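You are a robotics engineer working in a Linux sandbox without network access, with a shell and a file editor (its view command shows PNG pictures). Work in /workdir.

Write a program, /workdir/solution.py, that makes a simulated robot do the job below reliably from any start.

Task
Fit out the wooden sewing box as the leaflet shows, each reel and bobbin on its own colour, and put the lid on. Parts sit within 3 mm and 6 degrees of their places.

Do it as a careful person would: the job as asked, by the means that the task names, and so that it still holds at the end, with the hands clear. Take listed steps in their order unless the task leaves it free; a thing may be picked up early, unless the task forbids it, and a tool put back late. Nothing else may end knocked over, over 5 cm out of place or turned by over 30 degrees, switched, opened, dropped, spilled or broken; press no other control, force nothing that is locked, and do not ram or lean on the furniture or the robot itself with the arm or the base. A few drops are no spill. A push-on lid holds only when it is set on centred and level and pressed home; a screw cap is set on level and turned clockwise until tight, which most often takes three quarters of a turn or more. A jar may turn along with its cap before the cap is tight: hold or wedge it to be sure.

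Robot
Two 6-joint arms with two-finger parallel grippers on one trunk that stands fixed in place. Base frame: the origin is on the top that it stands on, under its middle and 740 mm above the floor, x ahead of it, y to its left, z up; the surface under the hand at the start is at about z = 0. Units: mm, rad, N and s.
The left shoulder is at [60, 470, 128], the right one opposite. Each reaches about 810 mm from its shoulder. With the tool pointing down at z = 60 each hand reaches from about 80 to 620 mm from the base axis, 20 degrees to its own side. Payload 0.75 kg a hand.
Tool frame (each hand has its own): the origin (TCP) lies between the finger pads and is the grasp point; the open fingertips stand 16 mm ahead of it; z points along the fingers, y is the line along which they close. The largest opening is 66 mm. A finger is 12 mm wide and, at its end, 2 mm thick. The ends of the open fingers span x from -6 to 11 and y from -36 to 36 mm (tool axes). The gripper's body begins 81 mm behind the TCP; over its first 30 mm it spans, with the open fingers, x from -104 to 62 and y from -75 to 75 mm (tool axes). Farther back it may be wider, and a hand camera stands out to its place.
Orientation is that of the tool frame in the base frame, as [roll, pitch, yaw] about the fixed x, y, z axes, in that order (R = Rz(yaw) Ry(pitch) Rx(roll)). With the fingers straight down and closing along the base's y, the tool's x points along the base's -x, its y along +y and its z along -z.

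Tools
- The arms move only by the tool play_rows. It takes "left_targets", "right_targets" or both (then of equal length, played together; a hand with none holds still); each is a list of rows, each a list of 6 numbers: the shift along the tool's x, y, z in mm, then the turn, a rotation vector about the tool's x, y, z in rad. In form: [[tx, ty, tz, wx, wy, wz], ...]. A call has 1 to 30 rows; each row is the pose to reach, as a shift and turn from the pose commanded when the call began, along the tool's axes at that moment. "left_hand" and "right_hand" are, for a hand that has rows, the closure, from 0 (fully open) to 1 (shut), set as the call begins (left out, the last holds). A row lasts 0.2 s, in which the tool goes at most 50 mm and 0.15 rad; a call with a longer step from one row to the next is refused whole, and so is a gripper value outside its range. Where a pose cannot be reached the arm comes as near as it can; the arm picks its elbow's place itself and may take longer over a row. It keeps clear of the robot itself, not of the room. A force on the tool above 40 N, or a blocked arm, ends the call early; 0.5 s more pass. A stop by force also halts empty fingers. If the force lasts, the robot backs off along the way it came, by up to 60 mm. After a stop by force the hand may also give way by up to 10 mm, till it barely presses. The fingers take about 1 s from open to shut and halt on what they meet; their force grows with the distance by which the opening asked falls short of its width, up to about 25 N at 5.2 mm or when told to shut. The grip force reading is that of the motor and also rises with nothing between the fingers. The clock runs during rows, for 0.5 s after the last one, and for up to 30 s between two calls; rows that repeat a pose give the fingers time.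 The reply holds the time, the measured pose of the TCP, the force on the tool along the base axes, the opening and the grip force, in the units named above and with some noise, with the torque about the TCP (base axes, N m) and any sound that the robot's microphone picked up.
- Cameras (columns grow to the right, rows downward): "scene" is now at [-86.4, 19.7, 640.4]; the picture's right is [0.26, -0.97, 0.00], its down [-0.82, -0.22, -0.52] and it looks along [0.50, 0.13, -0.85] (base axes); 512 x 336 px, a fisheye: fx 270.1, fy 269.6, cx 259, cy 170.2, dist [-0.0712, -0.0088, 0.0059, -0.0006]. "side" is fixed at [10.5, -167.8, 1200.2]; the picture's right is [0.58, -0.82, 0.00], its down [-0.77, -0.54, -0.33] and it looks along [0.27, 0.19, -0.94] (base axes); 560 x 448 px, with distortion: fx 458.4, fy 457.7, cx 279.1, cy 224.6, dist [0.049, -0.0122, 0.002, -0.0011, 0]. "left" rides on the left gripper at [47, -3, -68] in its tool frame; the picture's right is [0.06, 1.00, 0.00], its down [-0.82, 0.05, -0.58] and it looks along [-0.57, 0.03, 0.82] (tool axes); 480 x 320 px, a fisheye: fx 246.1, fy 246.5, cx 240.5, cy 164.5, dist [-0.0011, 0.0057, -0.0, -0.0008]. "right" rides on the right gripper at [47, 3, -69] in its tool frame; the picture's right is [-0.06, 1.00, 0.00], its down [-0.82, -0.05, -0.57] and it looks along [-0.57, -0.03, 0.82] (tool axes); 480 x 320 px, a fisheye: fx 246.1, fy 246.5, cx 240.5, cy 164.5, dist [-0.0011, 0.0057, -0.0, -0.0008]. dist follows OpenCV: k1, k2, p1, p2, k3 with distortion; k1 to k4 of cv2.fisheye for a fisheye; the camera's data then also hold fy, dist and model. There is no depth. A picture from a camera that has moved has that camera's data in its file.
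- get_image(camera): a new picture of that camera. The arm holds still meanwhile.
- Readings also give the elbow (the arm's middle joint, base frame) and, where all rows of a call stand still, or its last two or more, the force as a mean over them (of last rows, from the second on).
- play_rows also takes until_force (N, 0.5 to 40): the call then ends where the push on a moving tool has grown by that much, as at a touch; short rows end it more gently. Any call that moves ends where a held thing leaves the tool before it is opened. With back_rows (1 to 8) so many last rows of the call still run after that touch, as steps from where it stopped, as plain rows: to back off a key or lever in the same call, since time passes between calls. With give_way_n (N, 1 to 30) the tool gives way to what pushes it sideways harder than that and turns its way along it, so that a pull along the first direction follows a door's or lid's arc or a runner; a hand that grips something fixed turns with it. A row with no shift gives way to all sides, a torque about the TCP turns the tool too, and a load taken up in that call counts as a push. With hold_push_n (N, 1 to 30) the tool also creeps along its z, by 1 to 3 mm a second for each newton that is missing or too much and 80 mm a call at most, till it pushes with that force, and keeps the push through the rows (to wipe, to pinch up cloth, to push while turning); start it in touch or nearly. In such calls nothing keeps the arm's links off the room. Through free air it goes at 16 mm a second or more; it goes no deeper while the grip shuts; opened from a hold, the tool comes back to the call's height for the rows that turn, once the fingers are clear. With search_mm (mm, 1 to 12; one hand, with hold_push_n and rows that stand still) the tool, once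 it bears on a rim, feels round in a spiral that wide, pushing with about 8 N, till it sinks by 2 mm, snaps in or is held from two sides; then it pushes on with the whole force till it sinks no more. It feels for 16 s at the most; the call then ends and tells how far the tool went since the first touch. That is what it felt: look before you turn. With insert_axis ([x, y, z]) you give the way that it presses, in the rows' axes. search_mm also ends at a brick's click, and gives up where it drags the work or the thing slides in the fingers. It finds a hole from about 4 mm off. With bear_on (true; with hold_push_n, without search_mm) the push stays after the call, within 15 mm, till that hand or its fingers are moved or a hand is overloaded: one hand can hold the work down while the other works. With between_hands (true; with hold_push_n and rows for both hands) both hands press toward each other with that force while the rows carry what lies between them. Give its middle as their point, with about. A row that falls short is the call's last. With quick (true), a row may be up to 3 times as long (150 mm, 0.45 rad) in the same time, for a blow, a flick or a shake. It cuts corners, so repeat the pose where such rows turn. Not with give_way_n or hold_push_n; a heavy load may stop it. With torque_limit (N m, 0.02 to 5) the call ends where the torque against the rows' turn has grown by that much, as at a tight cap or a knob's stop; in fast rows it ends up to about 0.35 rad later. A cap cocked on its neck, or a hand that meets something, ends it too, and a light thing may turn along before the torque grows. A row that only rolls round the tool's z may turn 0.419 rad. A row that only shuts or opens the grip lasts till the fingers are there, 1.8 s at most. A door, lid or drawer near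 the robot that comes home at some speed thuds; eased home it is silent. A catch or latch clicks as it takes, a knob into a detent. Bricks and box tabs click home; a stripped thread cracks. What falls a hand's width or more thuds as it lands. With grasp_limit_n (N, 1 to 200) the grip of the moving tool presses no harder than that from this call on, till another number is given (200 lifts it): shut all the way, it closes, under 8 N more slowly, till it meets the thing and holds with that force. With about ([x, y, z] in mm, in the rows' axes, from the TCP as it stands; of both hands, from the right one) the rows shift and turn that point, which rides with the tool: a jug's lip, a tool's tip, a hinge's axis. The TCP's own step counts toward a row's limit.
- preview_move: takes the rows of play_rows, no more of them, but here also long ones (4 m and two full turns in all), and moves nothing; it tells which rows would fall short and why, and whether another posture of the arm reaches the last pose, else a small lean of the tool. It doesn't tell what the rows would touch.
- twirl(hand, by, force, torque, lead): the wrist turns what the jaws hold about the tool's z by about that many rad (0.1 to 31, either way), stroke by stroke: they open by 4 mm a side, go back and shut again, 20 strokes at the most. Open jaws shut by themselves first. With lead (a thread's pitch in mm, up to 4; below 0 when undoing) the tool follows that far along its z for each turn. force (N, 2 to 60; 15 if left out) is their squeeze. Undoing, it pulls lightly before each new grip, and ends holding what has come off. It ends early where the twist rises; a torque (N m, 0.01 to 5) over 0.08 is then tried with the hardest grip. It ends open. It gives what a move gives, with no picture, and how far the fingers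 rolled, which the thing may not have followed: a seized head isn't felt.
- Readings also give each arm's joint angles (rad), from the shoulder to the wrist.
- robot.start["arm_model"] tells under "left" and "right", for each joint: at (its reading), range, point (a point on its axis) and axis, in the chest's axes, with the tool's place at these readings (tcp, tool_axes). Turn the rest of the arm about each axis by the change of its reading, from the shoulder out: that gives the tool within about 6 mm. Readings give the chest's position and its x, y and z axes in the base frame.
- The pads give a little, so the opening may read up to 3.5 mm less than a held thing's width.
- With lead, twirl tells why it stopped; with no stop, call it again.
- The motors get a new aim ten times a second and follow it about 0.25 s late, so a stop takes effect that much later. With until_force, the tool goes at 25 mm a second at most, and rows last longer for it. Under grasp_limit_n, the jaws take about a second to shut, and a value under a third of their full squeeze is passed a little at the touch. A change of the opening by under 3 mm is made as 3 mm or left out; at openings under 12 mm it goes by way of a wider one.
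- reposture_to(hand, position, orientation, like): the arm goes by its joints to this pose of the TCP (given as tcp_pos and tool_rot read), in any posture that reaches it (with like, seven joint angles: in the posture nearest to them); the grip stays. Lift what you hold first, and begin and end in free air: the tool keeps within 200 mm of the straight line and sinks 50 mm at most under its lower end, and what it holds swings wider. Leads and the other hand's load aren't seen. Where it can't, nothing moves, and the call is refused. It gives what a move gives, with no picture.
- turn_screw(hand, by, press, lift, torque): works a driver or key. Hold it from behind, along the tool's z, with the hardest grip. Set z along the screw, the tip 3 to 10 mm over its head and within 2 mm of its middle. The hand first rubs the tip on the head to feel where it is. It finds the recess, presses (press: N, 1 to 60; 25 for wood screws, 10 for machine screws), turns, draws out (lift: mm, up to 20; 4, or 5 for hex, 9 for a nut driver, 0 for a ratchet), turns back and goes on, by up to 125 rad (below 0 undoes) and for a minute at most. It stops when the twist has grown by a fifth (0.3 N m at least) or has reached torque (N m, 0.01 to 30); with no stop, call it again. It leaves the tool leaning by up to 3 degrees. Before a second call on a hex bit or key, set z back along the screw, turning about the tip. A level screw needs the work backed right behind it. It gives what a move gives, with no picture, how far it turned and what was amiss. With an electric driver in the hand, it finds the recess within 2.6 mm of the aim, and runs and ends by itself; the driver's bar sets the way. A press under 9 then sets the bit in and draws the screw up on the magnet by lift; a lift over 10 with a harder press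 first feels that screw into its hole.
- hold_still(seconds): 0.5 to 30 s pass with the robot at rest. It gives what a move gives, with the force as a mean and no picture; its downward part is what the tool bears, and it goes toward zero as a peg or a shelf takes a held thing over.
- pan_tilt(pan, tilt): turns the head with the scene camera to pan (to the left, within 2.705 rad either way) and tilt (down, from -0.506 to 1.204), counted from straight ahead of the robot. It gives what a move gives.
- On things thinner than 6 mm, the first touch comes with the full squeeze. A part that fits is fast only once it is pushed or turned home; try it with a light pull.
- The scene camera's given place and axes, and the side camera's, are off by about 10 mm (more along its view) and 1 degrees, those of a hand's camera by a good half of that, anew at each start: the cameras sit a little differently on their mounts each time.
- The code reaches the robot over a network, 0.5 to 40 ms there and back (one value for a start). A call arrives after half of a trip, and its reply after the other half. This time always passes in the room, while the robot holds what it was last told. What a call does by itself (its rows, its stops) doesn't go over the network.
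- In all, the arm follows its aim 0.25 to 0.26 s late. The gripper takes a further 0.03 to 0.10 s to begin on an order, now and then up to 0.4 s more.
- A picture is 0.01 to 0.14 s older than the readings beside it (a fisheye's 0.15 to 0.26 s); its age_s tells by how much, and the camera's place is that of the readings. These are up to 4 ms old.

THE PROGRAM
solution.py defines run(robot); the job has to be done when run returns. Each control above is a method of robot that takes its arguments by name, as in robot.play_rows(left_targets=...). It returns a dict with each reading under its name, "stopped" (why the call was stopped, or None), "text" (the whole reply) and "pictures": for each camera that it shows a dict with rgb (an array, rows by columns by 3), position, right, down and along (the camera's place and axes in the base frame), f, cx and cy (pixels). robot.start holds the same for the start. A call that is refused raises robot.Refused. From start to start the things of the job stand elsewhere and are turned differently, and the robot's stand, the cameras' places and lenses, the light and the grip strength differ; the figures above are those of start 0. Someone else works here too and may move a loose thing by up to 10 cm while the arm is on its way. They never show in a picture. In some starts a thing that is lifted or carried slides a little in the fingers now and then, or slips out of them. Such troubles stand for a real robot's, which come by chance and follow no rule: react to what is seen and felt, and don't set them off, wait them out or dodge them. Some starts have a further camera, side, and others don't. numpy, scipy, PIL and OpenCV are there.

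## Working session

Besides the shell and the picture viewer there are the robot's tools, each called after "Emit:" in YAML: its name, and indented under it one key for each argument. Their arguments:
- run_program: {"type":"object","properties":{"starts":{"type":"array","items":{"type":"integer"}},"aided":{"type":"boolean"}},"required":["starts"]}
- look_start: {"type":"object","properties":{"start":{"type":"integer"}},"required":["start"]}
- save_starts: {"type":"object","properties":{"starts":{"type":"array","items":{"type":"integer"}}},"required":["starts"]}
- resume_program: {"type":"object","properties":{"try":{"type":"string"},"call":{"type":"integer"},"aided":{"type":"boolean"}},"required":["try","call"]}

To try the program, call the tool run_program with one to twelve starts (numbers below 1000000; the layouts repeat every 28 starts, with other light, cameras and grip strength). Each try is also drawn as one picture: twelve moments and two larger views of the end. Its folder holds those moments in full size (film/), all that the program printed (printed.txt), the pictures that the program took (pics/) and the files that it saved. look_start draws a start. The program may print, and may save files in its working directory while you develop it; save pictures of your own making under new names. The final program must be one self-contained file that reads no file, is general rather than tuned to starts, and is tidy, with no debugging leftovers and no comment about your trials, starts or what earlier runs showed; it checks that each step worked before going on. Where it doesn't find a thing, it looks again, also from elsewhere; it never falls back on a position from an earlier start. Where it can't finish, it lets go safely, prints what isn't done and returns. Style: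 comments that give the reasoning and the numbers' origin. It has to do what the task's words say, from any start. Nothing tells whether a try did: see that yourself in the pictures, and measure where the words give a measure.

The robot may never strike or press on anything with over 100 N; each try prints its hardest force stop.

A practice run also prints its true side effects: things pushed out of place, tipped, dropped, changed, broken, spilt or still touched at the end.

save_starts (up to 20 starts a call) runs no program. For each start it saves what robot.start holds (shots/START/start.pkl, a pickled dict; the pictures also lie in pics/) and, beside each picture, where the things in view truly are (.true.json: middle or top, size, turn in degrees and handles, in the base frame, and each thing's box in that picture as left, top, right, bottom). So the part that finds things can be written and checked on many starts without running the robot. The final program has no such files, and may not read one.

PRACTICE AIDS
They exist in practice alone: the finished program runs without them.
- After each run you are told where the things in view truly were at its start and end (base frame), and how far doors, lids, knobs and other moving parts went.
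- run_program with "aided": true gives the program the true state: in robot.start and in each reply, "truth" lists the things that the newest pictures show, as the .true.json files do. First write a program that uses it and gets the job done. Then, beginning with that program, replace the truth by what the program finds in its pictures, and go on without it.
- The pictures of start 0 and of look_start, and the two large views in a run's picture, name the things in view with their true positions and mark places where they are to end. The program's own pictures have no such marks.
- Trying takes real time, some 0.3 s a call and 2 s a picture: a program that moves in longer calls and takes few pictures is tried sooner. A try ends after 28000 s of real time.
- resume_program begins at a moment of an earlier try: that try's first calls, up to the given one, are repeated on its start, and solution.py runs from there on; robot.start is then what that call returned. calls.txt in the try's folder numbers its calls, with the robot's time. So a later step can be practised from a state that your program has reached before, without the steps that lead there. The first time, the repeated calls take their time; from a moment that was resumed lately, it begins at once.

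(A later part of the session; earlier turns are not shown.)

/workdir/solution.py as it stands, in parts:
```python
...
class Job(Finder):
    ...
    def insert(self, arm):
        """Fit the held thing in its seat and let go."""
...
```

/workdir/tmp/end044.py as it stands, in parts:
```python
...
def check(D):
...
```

```bash
cd /workdir && cat tmp/end044.py | head -50 && cat runs/049_start230/printed.txt && cat tmp/tile_end.py
```

```text
import numpy as np
# box(x,y,yaw), long(x,y,yaw), s1, s2, rr, rb, br, bb, gr, gb, yr, yb, pin, tape, thimble, needle
D={
166:[(315,11,-96),(314,11,84),(310,-33,-6),(319,55,174),(369,115),(380,24),(348,-101),(337,-10),(352,-61),(341,27),(365,75),(375,-14),(279,103),(262,-72),(272,34),(269,-5)],
167:[(282,6,87),(282,5,87),(284,50,-3),(280,-39,-3),(233,-100),(218,-11),(243,116),(258,26),(242,76),(256,-12),(235,-61),(220,27),(322,-84),(331,92),(325,-17),(326,23)],
168:[(238,85,-5),(238,85,175),(282,82,85),(195,89,-95),(135,139),(225,150),(350,119),(259,109),(310,123),(222,112),(175,135),(263,147),(145,49),(321,32),(215,44),(254,40)],
169:[(326,56,-92),(325,56,88),(324,12,-2),(327,100,-2),(373,162),(390,74),(366,-53),(350,37),(367,-13),(351,74),(372,123),(388,36),(286,144),(278,-31),(282,78),(282,38)],
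170:[(269,54,-147),(268,55,33),(232,31,123),(306,79,123),(383,76),(319,12),(202,-41),(266,23),(236,-20),(298,44),(350,54),(287,-9),(320,138),(171,44),(262,102),(228,79)],
171:[(286,-13,-87),(286,-13,93),(289,-56,3),(284,32,3),(325,97),(348,10),(336,-119),(312,-30),(334,-78),(310,8),(327,58),(350,-28),(239,73),(247,-102),(241,5),(244,-35)],
172:[(278,44,-95),(278,44,85),(274,1,175),(282,88,-5),(331,148),(343,57),(312,-67),(300,23),(315,-27),(304,61),(327,108),(339,20),(242,136),(226,-39),(236,69),(232,29)],
173:[(272,1,-92),(272,1,88),(270,-43,178),(274,45,178),(320,107),(336,18),(312,-108),(296,-18),(314,-68),(298,19),(318,68),(335,-20),(233,89),(224,-85),(229,22),(228,-18)],
174:[(262,-10,-91),(263,-10,89),(261,-54,179),(263,34,-1),(308,97),(325,8),(304,-119),(287,-29),(305,-79),(288,9),(308,57),(325,-30),(222,78),(217,-97),(220,11),(218,-30)],
175:[(192,-8,-84),(191,-8,96),(196,-52,-174),(187,36,-174),(225,103),(252,17),(247,-111),(218,-24),(242,-71),(215,13),(228,64),(256,-21),(138,75),(156,-100),(145,9),(150,-33)],
176:[(229,61,170),(229,61,-10),(185,69,-100),(272,54,80),(328,-1),(236,-4),(115,37),(206,40),(154,30),(243,33),(288,6),(199,3),(322,88),(150,119),(257,101),(218,107)],
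177:[(243,7,33),(243,7,32),(281,30,122),(206,-17,122),(129,-14),(193,50),(311,101),(246,38),(277,80),(213,18),(162,7),(226,70),(194,-77),(342,17),(250,-42),(283,-20)],
}
names='long s1 s2 rr rb br bb gr gb yr yb pin tape thimble needle'.split()
seat=dict(long=(0,0),rr=(-108,44),yr=(-68,44),gr=(68,44),br=(108,44),rb=(-19,63),yb=(19,63),gb=(-19,25),bb=(19,25),tape=(88,-44),pin=(-88,-44),needle=(20,-44),thimble=(-20,-44))
def check(D):
  for s,v in D.items():
    bx,by,yaw=v[0]
    P=np.array([p[:2] for p in v[1:]],float)
    def local(bx,by,yaw):
        c,n=np.cos(np.radians(yaw)),np.sin(np.radians(yaw))
        return (P-[bx,by])@np.array([[c,-n],[n,c]])
    L=local(bx,by,yaw)
    T=np.array([seat[k] if k in seat else (44*np.sign(L[i,0]),0) for i,k in enumerate(names)],float)
    e=np.hypot(*(L-T).T)
    # the box pose is rounded to 1 mm / 1 deg: refine it inside its rounding from the post-held parts
    best=None
    held=[i for i,k in enumerate(names) if k in('rr','yr','gr','br','rb','yb','gb','bb','s1','s2','long')]
    for dx in np.linspace(-.5,.5,5):
      for dy in np.linspace(-.5,.5,5):
        for da in np.linspace(-.5,.5,11):
            r=np.hypot(*(local(bx+dx,by+dy,yaw+da)-T).T)
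            q=(r[held]**2).sum()
            if best is None or q<best[0]: best=(q,r)
    r=best[1]
    ang=[abs((v[1][2]-yaw+90)%180-90)]+[abs((v[k][2]-yaw)%180-90) for k in (2,3)]
    print(s,'raw worst %.1f (%s)'%(e.max(),names[e.argmax()]),' refined worst %.1f (%s)'%(r.max(),names[r.argmax()]),' pin %.1f tape %.1f'%(r[11],r[12]),' divider angles',ang, 'short sides',np.sign(L[1,0])*np.sign(L[2,0]))
if __name__=='__main__': check(D)
The box is fitted out and its lid is on.
import sys,glob
from PIL import Image, ImageDraw
run=sys.argv[1]
ds=sorted(glob.glob(f'runs/{run}_start*'))
ims=[]
for d in ds:
    f=sorted(glob.glob(d+'/film/11_*.png'))[0]
    im=Image.open(f).convert('RGB'); ims.append((d,im))
w,h=ims[0][1].size
print(w,h)
W,H=480,int(480*h/w)
cols=4; rows=(len(ims)+3)//4
T=Image.new('RGB',(W*cols,H*rows))
for i,(d,im) in enumerate(ims):
    t=im.resize((W,H),Image.LANCZOS); ImageDraw.Draw(t).text((4,4),d,fill=(255,255,0))
    T.paste(t,((i%cols)*W,(i//cols)*H))
T.save(f'tmp/end_{run}.png')
```

View /workdir/runs/049_start230/film.png

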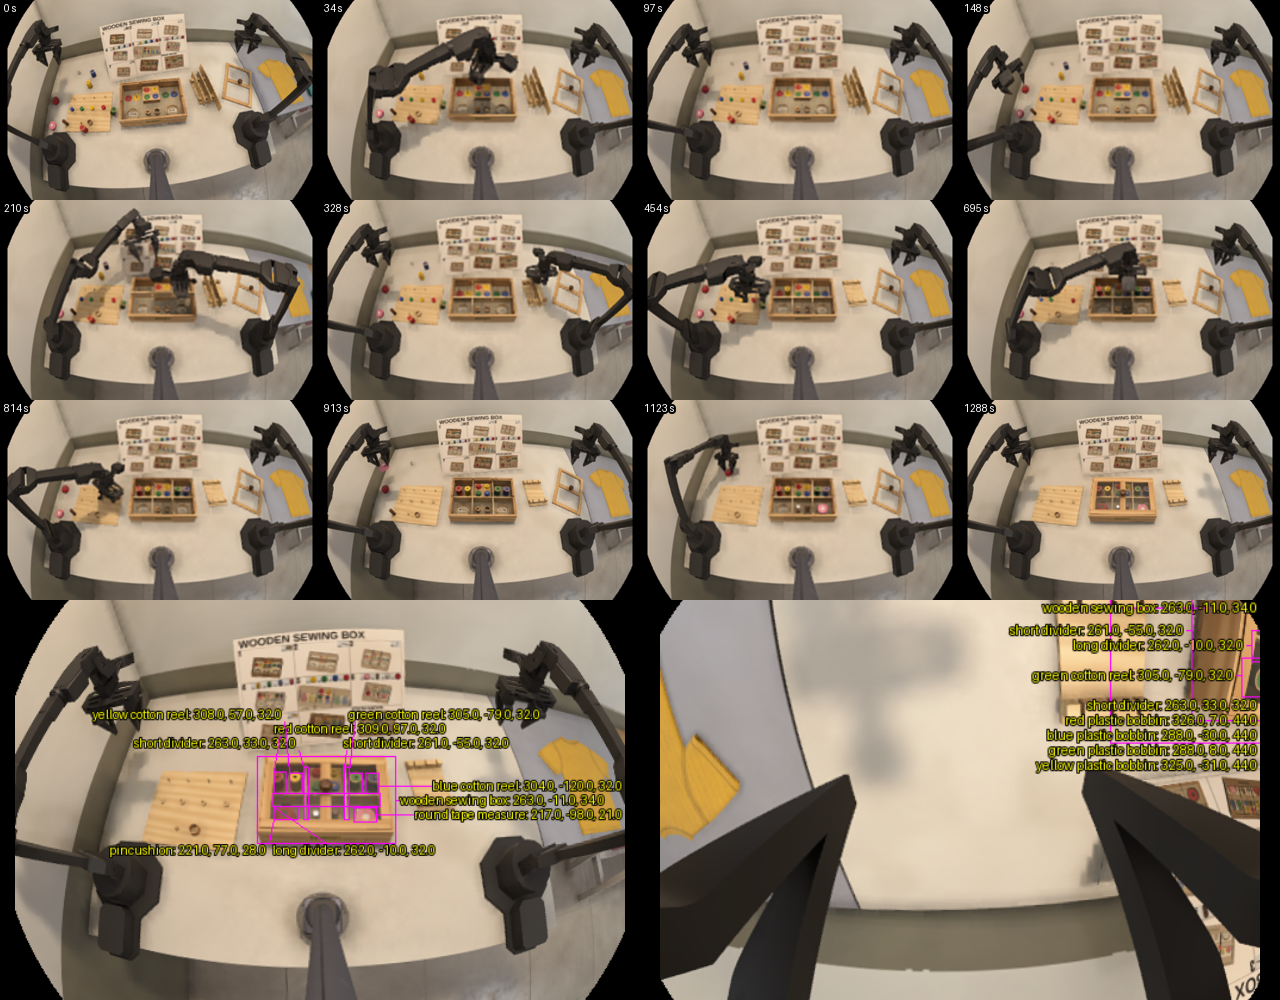

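Emit:
run_program:
  starts: [201,258,178,179,180,181,182,183,184,185,186,187]

```text
start 201: the program ran to its end; ended at 1193 s after 1074 calls; force stops 0; side effects: none; picture: runs/050_start201/film.png
truly, at the start (base frame, mm): wooden sewing box middle [272.0, 1.0, 34.0], turned -92.0 degrees; long divider middle [358.0, -277.0, 30.0], turned -4.0 degrees; short divider middle [360.0, -245.0, 30.0], turned -4.0 degrees; short divider middle [362.0, -213.0, 30.0], turned -4.0 degrees; red cotton reel middle [257.0, 378.0, 30.0], turned 80.0 degrees; red plastic bobbin middle [304.0, 215.0, 21.0], turned -90.0 degrees; blue cotton reel middle [166.0, 380.0, 14.0], turned -85.0 degrees; blue plastic bobbin middle [304.0, 395.0, 21.0], turned -90.0 degrees; green cotton reel middle [68.0, 127.0, 22.0], turned -22.0 degrees; green plastic bobbin middle [304.0, 335.0, 21.0], turned -90.0 degrees; yellow cotton reel middle [420.0, 100.0, 22.0], turned -133.0 degrees; yellow plastic bobbin middle [304.0, 275.0, 21.0], turned -90.0 degrees; pincushion middle [524.0, 360.0, 18.0], turned 108.0 degrees; round tape measure middle [357.0, 462.0, 11.0], turned 52.0 degrees; silver thimble middle [448.0, 294.0, 11.0], turned -7.0 degrees; needle case middle [216.0, 330.0, 33.0], turned -32.0 degrees
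truly, at the end (base frame, mm): wooden sewing box middle [272.0, 1.0, 34.0], turned -92.0 degrees; long divider middle [272.0, 1.0, 32.0], turned 88.0 degrees; short divider middle [270.0, -43.0, 32.0], turned 178.0 degrees; short divider middle [273.0, 45.0, 32.0], turned 178.0 degrees; red cotton reel middle [319.0, 108.0, 32.0], turned -15.0 degrees; red plastic bobbin middle [335.0, 18.0, 44.0], turned -61.0 degrees; blue cotton reel middle [312.0, -108.0, 32.0], turned -46.0 degrees; blue plastic bobbin middle [296.0, -19.0, 44.0], turned -125.0 degrees; green cotton reel middle [313.0, -68.0, 32.0], turned 35.0 degrees; green plastic bobbin middle [297.0, 19.0, 44.0], turned 146.0 degrees; yellow cotton reel middle [318.0, 68.0, 32.0], turned 149.0 degrees; yellow plastic bobbin middle [334.0, -20.0, 44.0], turned -169.0 degrees; pincushion middle [232.0, 89.0, 28.0], turned 70.0 degrees; round tape measure middle [224.0, -85.0, 21.0], turned -165.0 degrees; silver thimble middle [229.0, 23.0, 41.0], turned -114.0 degrees; needle case middle [227.0, -18.0, 35.0], turned -2.0 degrees
The box is fitted out and its lid is on.

start 258: the program ran to its end; ended at 1240 s after 1197 calls; force stops 0; side effects: none; picture: runs/050_start258/film.png
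truly, at the start (base frame, mm): wooden sewing box middle [262.0, -10.0, 34.0], turned -91.0 degrees; long divider middle [320.0, -301.0, 30.0], turned 6.0 degrees; short divider middle [316.0, -269.0, 30.0], turned 6.0 degrees; short divider middle [313.0, -237.0, 30.0], turned 6.0 degrees; red cotton reel middle [163.0, 310.0, 30.0], turned -154.0 degrees; red plastic bobbin middle [268.0, 217.0, 21.0], turned -93.0 degrees; blue cotton reel middle [488.0, 296.0, 22.0], turned -144.0 degrees; blue plastic bobbin middle [278.0, 397.0, 21.0], turned -93.0 degrees; green cotton reel middle [240.0, 167.0, 25.0], turned -173.0 degrees; green plastic bobbin middle [275.0, 337.0, 21.0], turned -93.0 degrees; yellow cotton reel middle [415.0, 309.0, 22.0], turned -149.0 degrees; yellow plastic bobbin middle [272.0, 277.0, 21.0], turned -93.0 degrees; pincushion middle [348.0, 531.0, 18.0], turned -160.0 degrees; round tape measure middle [198.0, 526.0, 11.0], turned -127.0 degrees; silver thimble middle [528.0, 402.0, 11.0], turned 45.0 degrees; needle case middle [201.0, 421.0, 33.0], turned 122.0 degrees
truly, at the end (base frame, mm): wooden sewing box middle [264.0, -10.0, 34.0], turned -91.0 degrees; long divider middle [263.0, -9.0, 32.0], turned 89.0 degrees; short divider middle [262.0, -54.0, 32.0], turned 179.0 degrees; short divider middle [265.0, 35.0, 32.0], turned -2.0 degrees; red cotton reel middle [310.0, 97.0, 32.0], turned 111.0 degrees; red plastic bobbin middle [327.0, 8.0, 44.0], turned -19.0 degrees; blue cotton reel middle [305.0, -119.0, 32.0], turned 164.0 degrees; blue plastic bobbin middle [288.0, -30.0, 44.0], turned -83.0 degrees; green cotton reel middle [306.0, -79.0, 32.0], turned -34.0 degrees; green plastic bobbin middle [289.0, 9.0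, 44.0], turned -169.0 degrees; yellow cotton reel middle [309.0, 57.0, 32.0], turned 147.0 degrees; yellow plastic bobbin middle [326.0, -31.0, 44.0], turned 134.0 degrees; pincushion middle [221.0, 79.0, 28.0], turned -143.0 degrees; round tape measure middle [217.0, -97.0, 21.0], turned 118.0 degrees; silver thimble middle [220.0, 12.0, 41.0], turned -17.0 degrees; needle case middle [219.0, -28.0, 35.0], turned 152.0 degrees
the green reel has been moved
The box is fitted out and its lid is on.

start 178: the program ran to its end; ended at 1234 s after 1194 calls; force stops 0; side effects: none; picture: runs/050_start178/film.png
truly, at the start (base frame, mm): wooden sewing box middle [320.0, -34.0, 34.0], turned -172.0 degrees; long divider middle [332.0, -251.0, 30.0], turned -6.0 degrees; short divider middle [335.0, -219.0, 30.0], turned -6.0 degrees; short divider middle [338.0, -188.0, 30.0], turned -6.0 degrees; red cotton reel middle [431.0, 492.0, 22.0], turned 23.0 degrees; red plastic bobbin middle [354.0, 215.0, 21.0], turned -90.0 degrees; blue cotton reel middle [116.0, 103.0, 22.0], turned -158.0 degrees; blue plastic bobbin middle [354.0, 395.0, 21.0], turned -90.0 degrees; green cotton reel middle [346.0, 148.0, 14.0], turned 177.0 degrees; green plastic bobbin middle [354.0, 335.0, 21.0], turned -90.0 degrees; yellow cotton reel middle [456.0, 131.0, 22.0], turned -66.0 degrees; yellow plastic bobbin middle [354.0, 275.0, 21.0], turned -90.0 degrees; pincushion middle [118.0, 219.0, 18.0], turned 105.0 degrees; round tape measure middle [236.0, 411.0, 18.0], turned -129.0 degrees; silver thimble middle [252.0, 262.0, 19.0], turned 93.0 degrees; needle case middle [208.0, 338.0, 9.0], turned -89.0 degrees
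truly, at the end (base frame, mm): wooden sewing box middle [320.0, -34.0, 34.0], turned -172.0 degrees; long divider middle [320.0, -34.0, 32.0], turned 8.0 degrees; short divider middle [276.0, -40.0, 32.0], turned 98.0 degrees; short divider middle [364.0, -28.0, 32.0], turned 98.0 degrees; red cotton reel middle [433.0, -63.0, 32.0], turned -31.0 degrees; red plastic bobbin middle [347.0, -94.0, 44.0], turned -108.0 degrees; blue cotton reel middle [219.0, -92.0, 32.0], turned -152.0 degrees; blue plastic bobbin middle [305.0, -61.0, 44.0], turned -21.0 degrees; green cotton reel middle [259.0, -87.0, 32.0], turned 161.0 degrees; green plastic bobbin middle [342.0, -56.0, 44.0], turned -127.0 degrees; yellow cotton reel middle [394.0, -68.0, 32.0], turned -119.0 degrees; yellow plastic bobbin middle [310.0, -99.0, 44.0], turned -155.0 degrees; pincushion middle [403.0, 24.0, 28.0], turned -24.0 degrees; round tape measure middle [226.0, -2.0, 21.0], turned -7.0 degrees; silver thimble middle [334.0, 13.0, 41.0], turned 69.0 degrees; needle case middle [295.0, 7.0, 35.0], turned 13.0 degrees
The box is fitted out and its lid is on.

start 179: the program ran to its end; ended at 1184 s after 1125 calls; force stops 0; side effects: none; picture: runs/050_start179/film.png
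truly, at the start (base frame, mm): wooden sewing box middle [206.0, 35.0, 34.0], turned 93.0 degrees; long divider middle [364.0, -207.0, 30.0], turned 0.0 degrees; short divider middle [364.0, -175.0, 30.0], turned 0.0 degrees; short divider middle [364.0, -143.0, 30.0], turned 0.0 degrees; red cotton reel middle [433.0, 276.0, 30.0], turned 174.0 degrees; red plastic bobbin middle [354.0, 265.0, 21.0], turned -90.0 degrees; blue cotton reel middle [230.0, 550.0, 22.0], turned -35.0 degrees; blue plastic bobbin middle [354.0, 445.0, 21.0], turned -90.0 degrees; green cotton reel middle [387.0, 113.0, 22.0], turned 150.0 degrees; green plastic bobbin middle [354.0, 385.0, 21.0], turned -90.0 degrees; yellow cotton reel middle [414.0, 521.0, 14.0], turned 176.0 degrees; yellow plastic bobbin middle [354.0, 325.0, 21.0], turned -90.0 degrees; pincushion middle [571.0, 372.0, 18.0], turned -89.0 degrees; round tape measure middle [430.0, -30.0, 11.0], turned -165.0 degrees; silver thimble middle [486.0, 208.0, 11.0], turned 167.0 degrees; needle case middle [144.0, 319.0, 25.0], turned 125.0 degrees
truly, at the end (base frame, mm): wooden sewing box middle [206.0, 35.0, 34.0], turned 93.0 degrees; long divider middle [206.0, 35.0, 32.0], turned 93.0 degrees; short divider middle [203.0, 80.0, 32.0], turned 3.0 degrees; short divider middle [208.0, -9.0, 32.0], turned -177.0 degrees; red cotton reel middle [168.0, -75.0, 32.0], turned 62.0 degrees; red plastic bobbin middle [144.0, 13.0, 44.0], turned 168.0 degrees; blue cotton reel middle [156.0, 141.0, 32.0], turned 148.0 degrees; blue plastic bobbin middle [180.0, 53.0, 44.0], turned 68.0 degrees; green cotton reel middle [158.0, 101.0, 32.0], turned 75.0 degrees; green plastic bobbin middle [182.0, 15.0, 44.0], turned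 119.0 degrees; yellow cotton reel middle [165.0, -35.0, 32.0], turned 45.0 degrees; yellow plastic bobbin middle [142.0, 51.0, 44.0], turned 136.0 degrees; pincushion middle [255.0, -50.0, 28.0], turned -31.0 degrees; round tape measure middle [244.0, 127.0, 21.0], turned -55.0 degrees; silver thimble middle [251.0, 17.0, 41.0], turned 110.0 degrees; needle case middle [249.0, 57.0, 35.0], turned -127.0 degrees
The box is fitted out and its lid is on.

start 180: the program ran to its end; ended at 1237 s after 1247 calls; force stops 0; side effects: none; picture: runs/050_start180/film.png
truly, at the start (base frame, mm): wooden sewing box middle [378.0, 55.0, 34.0], turned -80.0 degrees; long divider middle [252.0, -209.0, 30.0], turned 2.0 degrees; short divider middle [251.0, -177.0, 30.0], turned 2.0 degrees; short divider middle [250.0, -145.0, 30.0], turned 2.0 degrees; red cotton reel middle [136.0, 296.0, 22.0], turned -18.0 degrees; red plastic bobbin middle [354.0, 265.0, 21.0], turned -90.0 degrees; blue cotton reel middle [477.0, 286.0, 22.0], turned -166.0 degrees; blue plastic bobbin middle [354.0, 445.0, 21.0], turned -90.0 degrees; green cotton reel middle [312.0, 388.0, 30.0], turned -17.0 degrees; green plastic bobbin middle [354.0, 385.0, 21.0], turned -90.0 degrees; yellow cotton reel middle [568.0, 481.0, 22.0], turned 117.0 degrees; yellow plastic bobbin middle [354.0, 325.0, 21.0], turned -90.0 degrees; pincushion middle [518.0, 360.0, 18.0], turned 150.0 degrees; round tape measure middle [135.0, 171.0, 11.0], turned 57.0 degrees; silver thimble middle [229.0, 25.0, 11.0], turned 106.0 degrees; needle case middle [203.0, 486.0, 25.0], turned -54.0 degrees
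truly, at the end (base frame, mm): wooden sewing box middle [373.0, 63.0, 34.0], turned -79.0 degrees; long divider middle [373.0, 63.0, 32.0], turned -79.0 degrees; short divider middle [381.0, 20.0, 32.0], turned -169.0 degrees; short divider middle [365.0, 107.0, 32.0], turned 11.0 degrees; red cotton reel middle [397.0, 178.0, 32.0], turned 83.0 degrees; red plastic bobbin middle [432.0, 93.0, 44.0], turned -34.0 degrees; blue cotton reel middle [436.0, -35.0, 32.0], turned 164.0 degrees; blue plastic bobbin middle [401.0, 49.0, 44.0], turned 14.0 degrees; green cotton reel middle [429.0, 4.0, 32.0], turned -80.0 degrees; green plastic bobbin middle [394.0, 86.0, 44.0], turned -156.0 degrees; yellow cotton reel middle [404.0, 139.0, 32.0], turned 38.0 degrees; yellow plastic bobbin middle [438.0, 56.0, 44.0], turned -72.0 degrees; pincushion middle [314.0, 140.0, 28.0], turned 111.0 degrees; round tape measure middle [346.0, -32.0, 21.0], turned 82.0 degrees; silver thimble middle [326.0, 73.0, 41.0], turned 13.0 degrees; needle case middle [333.0, 36.0, 35.0], turned 16.0 degrees
the blue bobbin would not go in
The box is fitted out and its lid is on.

start 181: the program ran to its end; ended at 1205 s after 1169 calls; force stops 0; side effects: none; picture: runs/050_start181/film.png
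truly, at the start (base frame, mm): wooden sewing box middle [218.0, 20.0, 34.0], turned -5.0 degrees; long divider middle [364.0, -207.0, 30.0], turned 0.0 degrees; short divider middle [364.0, -175.0, 30.0], turned 0.0 degrees; short divider middle [364.0, -143.0, 30.0], turned 0.0 degrees; red cotton reel middle [534.0, 417.0, 22.0], turned -156.0 degrees; red plastic bobbin middle [354.0, 265.0, 21.0], turned -90.0 degrees; blue cotton reel middle [159.0, 299.0, 22.0], turned 125.0 degrees; blue plastic bobbin middle [354.0, 445.0, 21.0], turned -90.0 degrees; green cotton reel middle [158.0, 361.0, 22.0], turned 28.0 degrees; green plastic bobbin middle [354.0, 385.0, 21.0], turned -90.0 degrees; yellow cotton reel middle [582.0, 350.0, 22.0], turned -128.0 degrees; yellow plastic bobbin middle [354.0, 325.0, 21.0], turned -90.0 degrees; pincushion middle [479.0, 532.0, 18.0], turned 95.0 degrees; round tape measure middle [233.0, 249.0, 17.0], turned 18.0 degrees; silver thimble middle [536.0, 299.0, 11.0], turned 172.0 degrees; needle case middle [249.0, 319.0, 33.0], turned 154.0 degrees
truly, at the end (base frame, mm): wooden sewing box middle [218.0, 20.0, 34.0], turned -5.0 degrees; long divider middle [218.0, 19.0, 32.0], turned -5.0 degrees; short divider middle [262.0, 15.0, 32.0], turned 85.0 degrees; short divider middle [174.0, 23.0, 32.0], turned 85.0 degrees; red cotton reel middle [114.0, 73.0, 32.0], turned 36.0 degrees; red plastic bobbin middle [205.0, 84.0, 44.0], turned -142.0 degrees; blue cotton reel middle [329.0, 54.0, 32.0], turned -84.0 degrees; blue plastic bobbin middle [238.0, 43.0, 44.0], turned -86.0 degrees; green cotton reel middle [290.0, 57.0, 32.0], turned 82.0 degrees; green plastic bobbin middle [201.0, 46.0, 44.0], turned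 -150.0 degrees; yellow cotton reel middle [154.0, 69.0, 32.0], turned 69.0 degrees; yellow plastic bobbin middle [242.0, 81.0, 44.0], turned -153.0 degrees; pincushion middle [126.0, -18.0, 28.0], turned -75.0 degrees; round tape measure middle [302.0, -33.0, 21.0], turned 55.0 degrees; silver thimble middle [193.0, -23.0, 41.0], turned 135.0 degrees; needle case middle [234.0, -27.0, 35.0], turned 15.0 degrees
The box is fitted out and its lid is on.

start 182: the program ran to its end; ended at 1373 s after 1213 calls; force stops 0; side effects: none; picture: runs/050_start182/film.png
truly, at the start (base frame, mm): wooden sewing box middle [262.0, 41.0, 34.0], turned -82.0 degrees; long divider middle [364.0, -207.0, 30.0], turned 0.0 degrees; short divider middle [364.0, -175.0, 30.0], turned 0.0 degrees; short divider middle [364.0, -143.0, 30.0], turned 0.0 degrees; red cotton reel middle [557.0, 317.0, 22.0], turned 7.0 degrees; red plastic bobbin middle [336.0, 285.0, 21.0], turned -90.0 degrees; blue cotton reel middle [462.0, 363.0, 14.0], turned 89.0 degrees; blue plastic bobbin middle [334.0, 465.0, 21.0], turned -90.0 degrees; green cotton reel middle [346.0, 556.0, 22.0], turned -73.0 degrees; green plastic bobbin middle [335.0, 405.0, 21.0], turned -90.0 degrees; yellow cotton reel middle [427.0, 162.0, 22.0], turned -140.0 degrees; yellow plastic bobbin middle [335.0, 345.0, 21.0], turned -90.0 degrees; pincushion middle [268.0, 520.0, 21.0], turned 76.0 degrees; round tape measure middle [216.0, 282.0, 18.0], turned -91.0 degrees; silver thimble middle [230.0, 394.0, 19.0], turned -14.0 degrees; needle case middle [177.0, 223.0, 25.0], turned -38.0 degrees
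truly, at the end (base frame, mm): wooden sewing box middle [262.0, 42.0, 34.0], turned -82.0 degrees; long divider middle [262.0, 42.0, 32.0], turned 98.0 degrees; short divider middle [268.0, -2.0, 32.0], turned -172.0 degrees; short divider middle [255.0, 86.0, 32.0], turned -172.0 degrees; red cotton reel middle [290.0, 155.0, 32.0], turned 22.0 degrees; red plastic bobbin middle [321.0, 70.0, 44.0], turned -51.0 degrees; blue cotton reel middle [322.0, -58.0, 32.0], turned 27.0 degrees; blue plastic bobbin middle [289.0, 27.0, 44.0], turned -158.0 degrees; green cotton reel middle [315.0, -19.0, 32.0], turned -94.0 degrees; green plastic bobbin middle [284.0, 65.0, 44.0], turned 133.0 degrees; yellow cotton reel middle [296.0, 115.0, 32.0], turned 179.0 degrees; yellow plastic bobbin middle [327.0, 33.0, 44.0], turned -48.0 degrees; pincushion middle [204.0, 124.0, 28.0], turned -163.0 degrees; round tape measure middle [232.0, -51.0, 21.0], turned -172.0 degrees; silver thimble middle [216.0, 54.0, 41.0], turned 22.0 degrees; needle case middle [222.0, 16.0, 35.0], turned -56.0 degrees
The box is fitted out and its lid is on.

start 183: the program ran to its end; ended at 1468 s after 1358 calls; force stops 0; side effects: none; picture: runs/050_start183/film.png
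truly, at the start (base frame, mm): wooden sewing box middle [339.0, 39.0, 34.0], turned -88.0 degrees; long divider middle [277.0, -205.0, 30.0], turned 2.0 degrees; short divider middle [276.0, -173.0, 30.0], turned 2.0 degrees; short divider middle [275.0, -142.0, 30.0], turned 2.0 degrees; red cotton reel middle [462.0, 285.0, 14.0], turned -92.0 degrees; red plastic bobbin middle [343.0, 250.0, 21.0], turned -88.0 degrees; blue cotton reel middle [191.0, 343.0, 14.0], turned 91.0 degrees; blue plastic bobbin middle [337.0, 430.0, 21.0], turned -88.0 degrees; green cotton reel middle [457.0, 510.0, 22.0], turned 155.0 degrees; green plastic bobbin middle [339.0, 370.0, 21.0], turned -88.0 degrees; yellow cotton reel middle [475.0, 66.0, 22.0], turned -73.0 degrees; yellow plastic bobbin middle [341.0, 310.0, 21.0], turned -88.0 degrees; pincushion middle [177.0, 554.0, 18.0], turned -102.0 degrees; round tape measure middle [229.0, 241.0, 19.0], turned 48.0 degrees; silver thimble middle [491.0, 210.0, 11.0], turned 178.0 degrees; needle case middle [505.0, 304.0, 25.0], turned -123.0 degrees
truly, at the end (base frame, mm): wooden sewing box middle [338.0, 40.0, 34.0], turned -88.0 degrees; long divider middle [338.0, 40.0, 32.0], turned 92.0 degrees; short divider middle [340.0, -4.0, 32.0], turned 2.0 degrees; short divider middle [337.0, 84.0, 32.0], turned 2.0 degrees; red cotton reel middle [379.0, 149.0, 32.0], turned -74.0 degrees; red plastic bobbin middle [400.0, 61.0, 44.0], turned -55.0 degrees; blue cotton reel middle [385.0, -67.0, 32.0], turned -40.0 degrees; blue plastic bobbin middle [363.0, 22.0, 44.0], turned 162.0 degrees; green cotton reel middle [384.0, -27.0, 32.0], turned 62.0 degrees; green plastic bobbin middle [362.0, 60.0, 44.0], turned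 -154.0 degrees; yellow cotton reel middle [380.0, 110.0, 32.0], turned -78.0 degrees; yellow plastic bobbin middle [402.0, 22.0, 44.0], turned 102.0 degrees; pincushion middle [293.0, 126.0, 28.0], turned -53.0 degrees; round tape measure middle [296.0, -50.0, 21.0], turned -26.0 degrees; silver thimble middle [294.0, 58.0, 41.0], turned 150.0 degrees; needle case middle [295.0, 18.0, 35.0], turned -169.0 degrees
the blue reel would not go in
The box is fitted out and its lid is on.

start 184: the program ran to its end; ended at 1121 s after 1118 calls; force stops 0; side effects: none; picture: runs/050_start184/film.png
truly, at the start (base frame, mm): wooden sewing box middle [305.0, 16.0, 34.0], turned 0.0 degrees; long divider middle [312.0, -205.0, 30.0], turned 21.0 degrees; short divider middle [300.0, -175.0, 30.0], turned 21.0 degrees; short divider middle [289.0, -146.0, 30.0], turned 21.0 degrees; red cotton reel middle [493.0, 210.0, 22.0], turned 78.0 degrees; red plastic bobbin middle [354.0, 215.0, 21.0], turned -90.0 degrees; blue cotton reel middle [570.0, 365.0, 22.0], turned 91.0 degrees; blue plastic bobbin middle [354.0, 395.0, 21.0], turned -90.0 degrees; green cotton reel middle [342.0, 511.0, 22.0], turned 170.0 degrees; green plastic bobbin middle [354.0, 335.0, 21.0], turned -90.0 degrees; yellow cotton reel middle [198.0, 182.0, 22.0], turned 19.0 degrees; yellow plastic bobbin middle [354.0, 275.0, 21.0], turned -90.0 degrees; pincushion middle [260.0, 426.0, 26.0], turned 127.0 degrees; round tape measure middle [381.0, 160.0, 15.0], turned 164.0 degrees; silver thimble middle [433.0, 263.0, 19.0], turned -53.0 degrees; needle case middle [414.0, 455.0, 9.0], turned -1.0 degrees
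truly, at the end (base frame, mm): wooden sewing box middle [305.0, 16.0, 34.0], turned 0.0 degrees; long divider middle [305.0, 16.0, 32.0], turned 0.0 degrees; short divider middle [349.0, 17.0, 32.0], turned 90.0 degrees; short divider middle [261.0, 16.0, 32.0], turned 90.0 degrees; red cotton reel middle [197.0, 59.0, 32.0], turned -77.0 degrees; red plastic bobbin middle [286.0, 80.0, 44.0], turned -144.0 degrees; blue cotton reel middle [413.0, 61.0, 32.0], turned 102.0 degrees; blue plastic bobbin middle [324.0, 41.0, 44.0], turned -13.0 degrees; green cotton reel middle [373.0, 60.0, 32.0], turned -128.0 degrees; green plastic bobbin middle [286.0, 41.0, 44.0], turned 0.0 degrees; yellow cotton reel middle [237.0, 60.0, 32.0], turned 12.0 degrees; yellow plastic bobbin middle [324.0, 79.0, 44.0], turned 144.0 degrees; pincushion middle [216.0, -28.0, 28.0], turned -9.0 degrees; round tape measure middle [394.0, -28.0, 21.0], turned -144.0 degrees; silver thimble middle [285.0, -28.0, 41.0], turned -22.0 degrees; needle case middle [326.0, -27.0, 35.0], turned -154.0 degrees
the yellow reel has been moved
The box is fitted out and its lid is on.

start 185: the program ran to its end; ended at 1002 s after 973 calls; force stops 0; side effects: none; picture: runs/050_start185/film.png
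truly, at the start (base frame, mm): wooden sewing box middle [228.0, 48.0, 34.0], turned 26.0 degrees; long divider middle [351.0, -204.0, 30.0], turned 5.0 degrees; short divider middle [348.0, -172.0, 30.0], turned 5.0 degrees; short divider middle [345.0, -141.0, 30.0], turned 5.0 degrees; red cotton reel middle [442.0, 432.0, 30.0], turned 75.0 degrees; red plastic bobbin middle [354.0, 265.0, 21.0], turned -90.0 degrees; blue cotton reel middle [484.0, 208.0, 22.0], turned -159.0 degrees; blue plastic bobbin middle [354.0, 445.0, 21.0], turned -90.0 degrees; green cotton reel middle [167.0, 378.0, 22.0], turned 106.0 degrees; green plastic bobbin middle [354.0, 385.0, 21.0], turned -90.0 degrees; yellow cotton reel middle [241.0, 584.0, 22.0], turned -43.0 degrees; yellow plastic bobbin middle [354.0, 325.0, 21.0], turned -90.0 degrees; pincushion middle [532.0, 294.0, 18.0], turned -86.0 degrees; round tape measure middle [418.0, 561.0, 11.0], turned -169.0 degrees; silver thimble middle [584.0, 439.0, 11.0], turned -68.0 degrees; needle case middle [243.0, 317.0, 33.0], turned -31.0 degrees
truly, at the end (base frame, mm): wooden sewing box middle [228.0, 48.0, 34.0], turned 26.0 degrees; long divider middle [228.0, 47.0, 32.0], turned -154.0 degrees; short divider middle [268.0, 67.0, 32.0], turned 116.0 degrees; short divider middle [188.0, 28.0, 32.0], turned 116.0 degrees; red cotton reel middle [111.0, 39.0, 32.0], turned -95.0 degrees; red plastic bobbin middle [182.0, 95.0, 44.0], turned -97.0 degrees; blue cotton reel middle [304.0, 136.0, 32.0], turned 93.0 degrees; blue plastic bobbin middle [233.0, 79.0, 44.0], turned -143.0 degrees; green cotton reel middle [269.0, 117.0, 32.0], turned 165.0 degrees; green plastic bobbin middle [199.0, 61.0, 44.0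], turned 175.0 degrees; yellow cotton reel middle [147.0, 57.0, 32.0], turned 79.0 degrees; yellow plastic bobbin middle [216.0, 113.0, 44.0], turned -51.0 degrees; pincushion middle [168.0, -32.0, 28.0], turned -167.0 degrees; round tape measure middle [326.0, 49.0, 21.0], turned 138.0 degrees; silver thimble middle [230.0, -1.0, 41.0], turned -146.0 degrees; needle case middle [266.0, 18.0, 35.0], turned 39.0 degrees
The box is fitted out and its lid is on.

start 186: the program ran to its end; ended at 1114 s after 1063 calls; force stops 0; side effects: none; picture: runs/050_start186/film.png
truly, at the start (base frame, mm): wooden sewing box middle [279.0, -9.0, 34.0], turned -90.0 degrees; long divider middle [309.0, -281.0, 30.0], turned -15.0 degrees; short divider middle [317.0, -250.0, 30.0], turned -15.0 degrees; short divider middle [325.0, -219.0, 30.0], turned -15.0 degrees; red cotton reel middle [100.0, 29.0, 22.0], turned -100.0 degrees; red plastic bobbin middle [304.0, 215.0, 21.0], turned -90.0 degrees; blue cotton reel middle [393.0, 221.0, 30.0], turned -126.0 degrees; blue plastic bobbin middle [304.0, 395.0, 21.0], turned -90.0 degrees; green cotton reel middle [246.0, 402.0, 30.0], turned -157.0 degrees; green plastic bobbin middle [304.0, 335.0, 21.0], turned -90.0 degrees; yellow cotton reel middle [396.0, 505.0, 22.0], turned 39.0 degrees; yellow plastic bobbin middle [304.0, 275.0, 21.0], turned -90.0 degrees; pincushion middle [64.0, 219.0, 18.0], turned 49.0 degrees; round tape measure middle [407.0, 335.0, 16.0], turned -64.0 degrees; silver thimble middle [94.0, 115.0, 11.0], turned 0.0 degrees; needle case middle [548.0, 218.0, 25.0], turned -34.0 degrees
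truly, at the end (base frame, mm): wooden sewing box middle [280.0, -11.0, 34.0], turned -90.0 degrees; long divider middle [280.0, -11.0, 32.0], turned 90.0 degrees; short divider middle [280.0, -56.0, 32.0], turned 0.0 degrees; short divider middle [280.0, 33.0, 32.0], turned 0.0 degrees; red cotton reel middle [324.0, 97.0, 32.0], turned 108.0 degrees; red plastic bobbin middle [343.0, 7.0, 44.0], turned 137.0 degrees; blue cotton reel middle [325.0, -119.0, 32.0], turned 173.0 degrees; blue plastic bobbin middle [305.0, -30.0, 44.0], turned 73.0 degrees; green cotton reel middle [324.0, -79.0, 32.0], turned -168.0 degrees; green plastic bobbin middle [305.0, 8.0, 44.0], turned -91.0 degrees; yellow cotton reel middle [324.0, 57.0, 32.0], turned 11.0 degrees; yellow plastic bobbin middle [343.0, -30.0, 44.0], turned -2.0 degrees; pincushion middle [237.0, 77.0, 28.0], turned -163.0 degrees; round tape measure middle [236.0, -100.0, 21.0], turned 38.0 degrees; silver thimble middle [236.0, 8.0, 41.0], turned 60.0 degrees; needle case middle [237.0, -32.0, 35.0], turned -153.0 degrees
The box is fitted out and its lid is on.

start 187: the program ran to its end; ended at 1636 s after 1576 calls; force stops 0; side effects: none; picture: runs/050_start187/film.png
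truly, at the start (base frame, mm): wooden sewing box middle [325.0, 44.0, 34.0], turned -83.0 degrees; long divider middle [376.0, -211.0, 30.0], turned -5.0 degrees; short divider middle [379.0, -179.0, 30.0], turned -5.0 degrees; short divider middle [382.0, -147.0, 30.0], turned -5.0 degrees; red cotton reel middle [152.0, 314.0, 22.0], turned 168.0 degrees; red plastic bobbin middle [354.0, 265.0, 21.0], turned -90.0 degrees; blue cotton reel middle [363.0, 551.0, 22.0], turned 125.0 degrees; blue plastic bobbin middle [354.0, 445.0, 21.0], turned -90.0 degrees; green cotton reel middle [122.0, 161.0, 22.0], turned -55.0 degrees; green plastic bobbin middle [354.0, 385.0, 21.0], turned -90.0 degrees; yellow cotton reel middle [480.0, 315.0, 14.0], turned -92.0 degrees; yellow plastic bobbin middle [354.0, 325.0, 21.0], turned -90.0 degrees; pincushion middle [513.0, 443.0, 18.0], turned 122.0 degrees; round tape measure middle [239.0, 568.0, 11.0], turned 36.0 degrees; silver thimble middle [470.0, 158.0, 11.0], turned -85.0 degrees; needle case middle [276.0, 205.0, 9.0], turned 0.0 degrees
truly, at the end (base frame, mm): wooden sewing box middle [325.0, 44.0, 34.0], turned -83.0 degrees; long divider middle [325.0, 44.0, 32.0], turned 98.0 degrees; short divider middle [331.0, 1.0, 32.0], turned 7.0 degrees; short divider middle [319.0, 87.0, 32.0], turned -173.0 degrees; red cotton reel middle [355.0, 156.0, 32.0], turned 131.0 degrees; red plastic bobbin middle [385.0, 71.0, 44.0], turned -34.0 degrees; blue cotton reel middle [382.0, -57.0, 32.0], turned -27.0 degrees; blue plastic bobbin middle [352.0, 28.0, 44.0], turned -163.0 degrees; green cotton reel middle [377.0, -18.0, 32.0], turned -3.0 degrees; green plastic bobbin middle [347.0, 67.0, 44.0], turned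 -161.0 degrees; yellow cotton reel middle [359.0, 117.0, 32.0], turned -62.0 degrees; yellow plastic bobbin middle [390.0, 34.0, 44.0], turned 131.0 degrees; pincushion middle [272.0, 124.0, 28.0], turned 87.0 degrees; round tape measure middle [294.0, -49.0, 21.0], turned 154.0 degrees; silver thimble middle [278.0, 57.0, 41.0], turned -108.0 degrees; needle case middle [284.0, 18.0, 35.0], turned -1.0 degrees
the blue reel has been moved
the lid would not go in
The box is fitted out and its lid is on.
```

```bash
cd /workdir && cp solution.py tmp/solution_050_final.py && rm -rf tmp/src_050 && cp -r src tmp/src_050 && cat > tmp/end050.py <<'EOF'
import sys; sys.path.insert(0,'tmp')
from end044 import check
D={
230:[(263,-11,-91),(262,-10,89),(261,-55,179),(263,33,-1),(309,97),(326,7),(304,-120),(288,-30),(305,-79),(288,8),(308,57),(325,-31),(221,77),(217,-98),(219,11),(219,-30)],
201:[(272,1,-92),(272,1,88),(270,-43,178),(273,45,178),(319,108),(335,18),(312,-108),(296,-19),(313,-68),(297,19),(318,68),(334,-20),(232,89),(224,-85),(229,23),(227,-18)],
258:[(264,-10,-91),(263,-9,89),(262,-54,179),(265,35,-2),(310,97),(327,8),(305,-119),(288,-30),(306,-79),(289,9),(309,57),(326,-31),(221,79),(217,-97),(220,12),(219,-28)],
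178:[(320,-34,-172),(320,-34,8),(276,-40,98),(364,-28,98),(433,-63),(347,-94),(219,-92),(305,-61),(259,-87),(342,-56),(394,-68),(310,-99),(403,24),(226,-2),(334,13),(295,7)],
179:[(206,35,93),(206,35,93),(203,80,3),(208,-9,-177),(168,-75),(144,13),(156,141),(180,53),(158,101),(182,15),(165,-35),(142,51),(255,-50),(244,127),(251,17),(249,57)],
180:[(373,63,-79),(373,63,-79),(381,20,-169),(365,107,11),(397,178),(432,93),(436,-35),(401,49),(429,4),(394,86),(404,139),(438,56),(314,140),(346,-32),(326,73),(333,36)],
181:[(218,20,-5),(218,19,-5),(262,15,85),(174,23,85),(114,73),(205,84),(329,54),(238,43),(290,57),(201,46),(154,69),(242,81),(126,-18),(302,-33),(193,-23),(234,-27)],
182:[(262,42,-82),(262,42,98),(268,-2,-172),(255,86,-172),(290,155),(321,70),(322,-58),(289,27),(315,-19),(284,65),(296,115),(327,33),(204,124),(232,-51),(216,54),(222,16)],
183:[(338,40,-88),(338,40,92),(340,-4,2),(337,84,2),(379,149),(400,61),(385,-67),(363,22),(384,-27),(362,60),(380,110),(402,22),(293,126),(296,-50),(294,58),(295,18)],
184:[(305,16,0),(305,16,0),(349,17,90),(261,16,90),(197,59),(286,80),(413,61),(324,41),(373,60),(286,41),(237,60),(324,79),(216,-28),(394,-28),(285,-28),(326,-27)],
185:[(228,48,26),(228,47,-154),(268,67,116),(188,28,116),(111,39),(182,95),(304,136),(233,79),(269,117),(199,61),(147,57),(216,113),(168,-32),(326,49),(230,-1),(266,18)],
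186:[(280,-11,-90),(280,-11,90),(280,-56,0),(280,33,0),(324,97),(343,7),(325,-119),(305,-30),(324,-79),(305,8),(324,57),(343,-30),(237,77),(236,-100),(236,8),(237,-32)],
187:[(325,44,-83),(325,44,98),(331,1,7),(319,87,-173),(355,156),(385,71),(382,-57),(352,28),(377,-18),(347,67),(359,117),(390,34),(272,124),(294,-49),(278,57),(284,18)],
}
check(D)
EOF
python tmp/end050.py; python tmp/tile_end.py 050; for d in runs/050_start*; do echo $d $(grep -ci "left the tool" $d/calls.txt) ; done
```

```text
230 raw worst 1.4 (long)  refined worst 1.5 (pin)  pin 1.5 tape 0.6  divider angles [0, 0, 0] short sides -1.0
201 raw worst 1.7 (pin)  refined worst 2.3 (pin)  pin 2.3 tape 0.7  divider angles [0, 0, 0] short sides -1.0
258 raw worst 1.5 (tape)  refined worst 0.9 (long)  pin 0.9 tape 0.5  divider angles [0, 0, 1] short sides -1.0
178 raw worst 2.9 (pin)  refined worst 3.0 (pin)  pin 3.0 tape 0.9  divider angles [0, 0, 0] short sides -1.0
179 raw worst 2.3 (tape)  refined worst 1.8 (tape)  pin 0.6 tape 1.8  divider angles [0, 0, 0] short sides -1.0
180 raw worst 1.5 (rr)  refined worst 1.9 (thimble)  pin 1.8 tape 0.7  divider angles [0, 0, 0] short sides -1.0
181 raw worst 1.9 (pin)  refined worst 1.5 (pin)  pin 1.5 tape 1.0  divider angles [0, 0, 0] short sides -1.0
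182 raw worst 2.4 (pin)  refined worst 2.1 (pin)  pin 2.1 tape 0.8  divider angles [0, 0, 0] short sides -1.0
183 raw worst 2.1 (pin)  refined worst 1.6 (pin)  pin 1.6 tape 0.9  divider angles [0, 0, 0] short sides -1.0
184 raw worst 1.4 (needle)  refined worst 1.5 (pin)  pin 1.5 tape 0.9  divider angles [0, 0, 0] short sides -1.0
185 raw worst 2.1 (br)  refined worst 1.4 (tape)  pin 1.2 tape 1.4  divider angles [0, 0, 0] short sides -1.0
186 raw worst 1.4 (needle)  refined worst 1.2 (pin)  pin 1.2 tape 0.7  divider angles [0, 0, 0] short sides -1.0
187 raw worst 2.4 (pin)  refined worst 2.7 (pin)  pin 2.7 tape 1.6  divider angles [1, 0, 0] short sides -1.0
640 400
runs/050_start178 0
runs/050_start179 0
runs/050_start180 0
runs/050_start181 0
runs/050_start182 0
runs/050_start183 0
runs/050_start184 0
runs/050_start185 0
runs/050_start186 0
runs/050_start187 0
runs/050_start201 0
runs/050_start258 0
```

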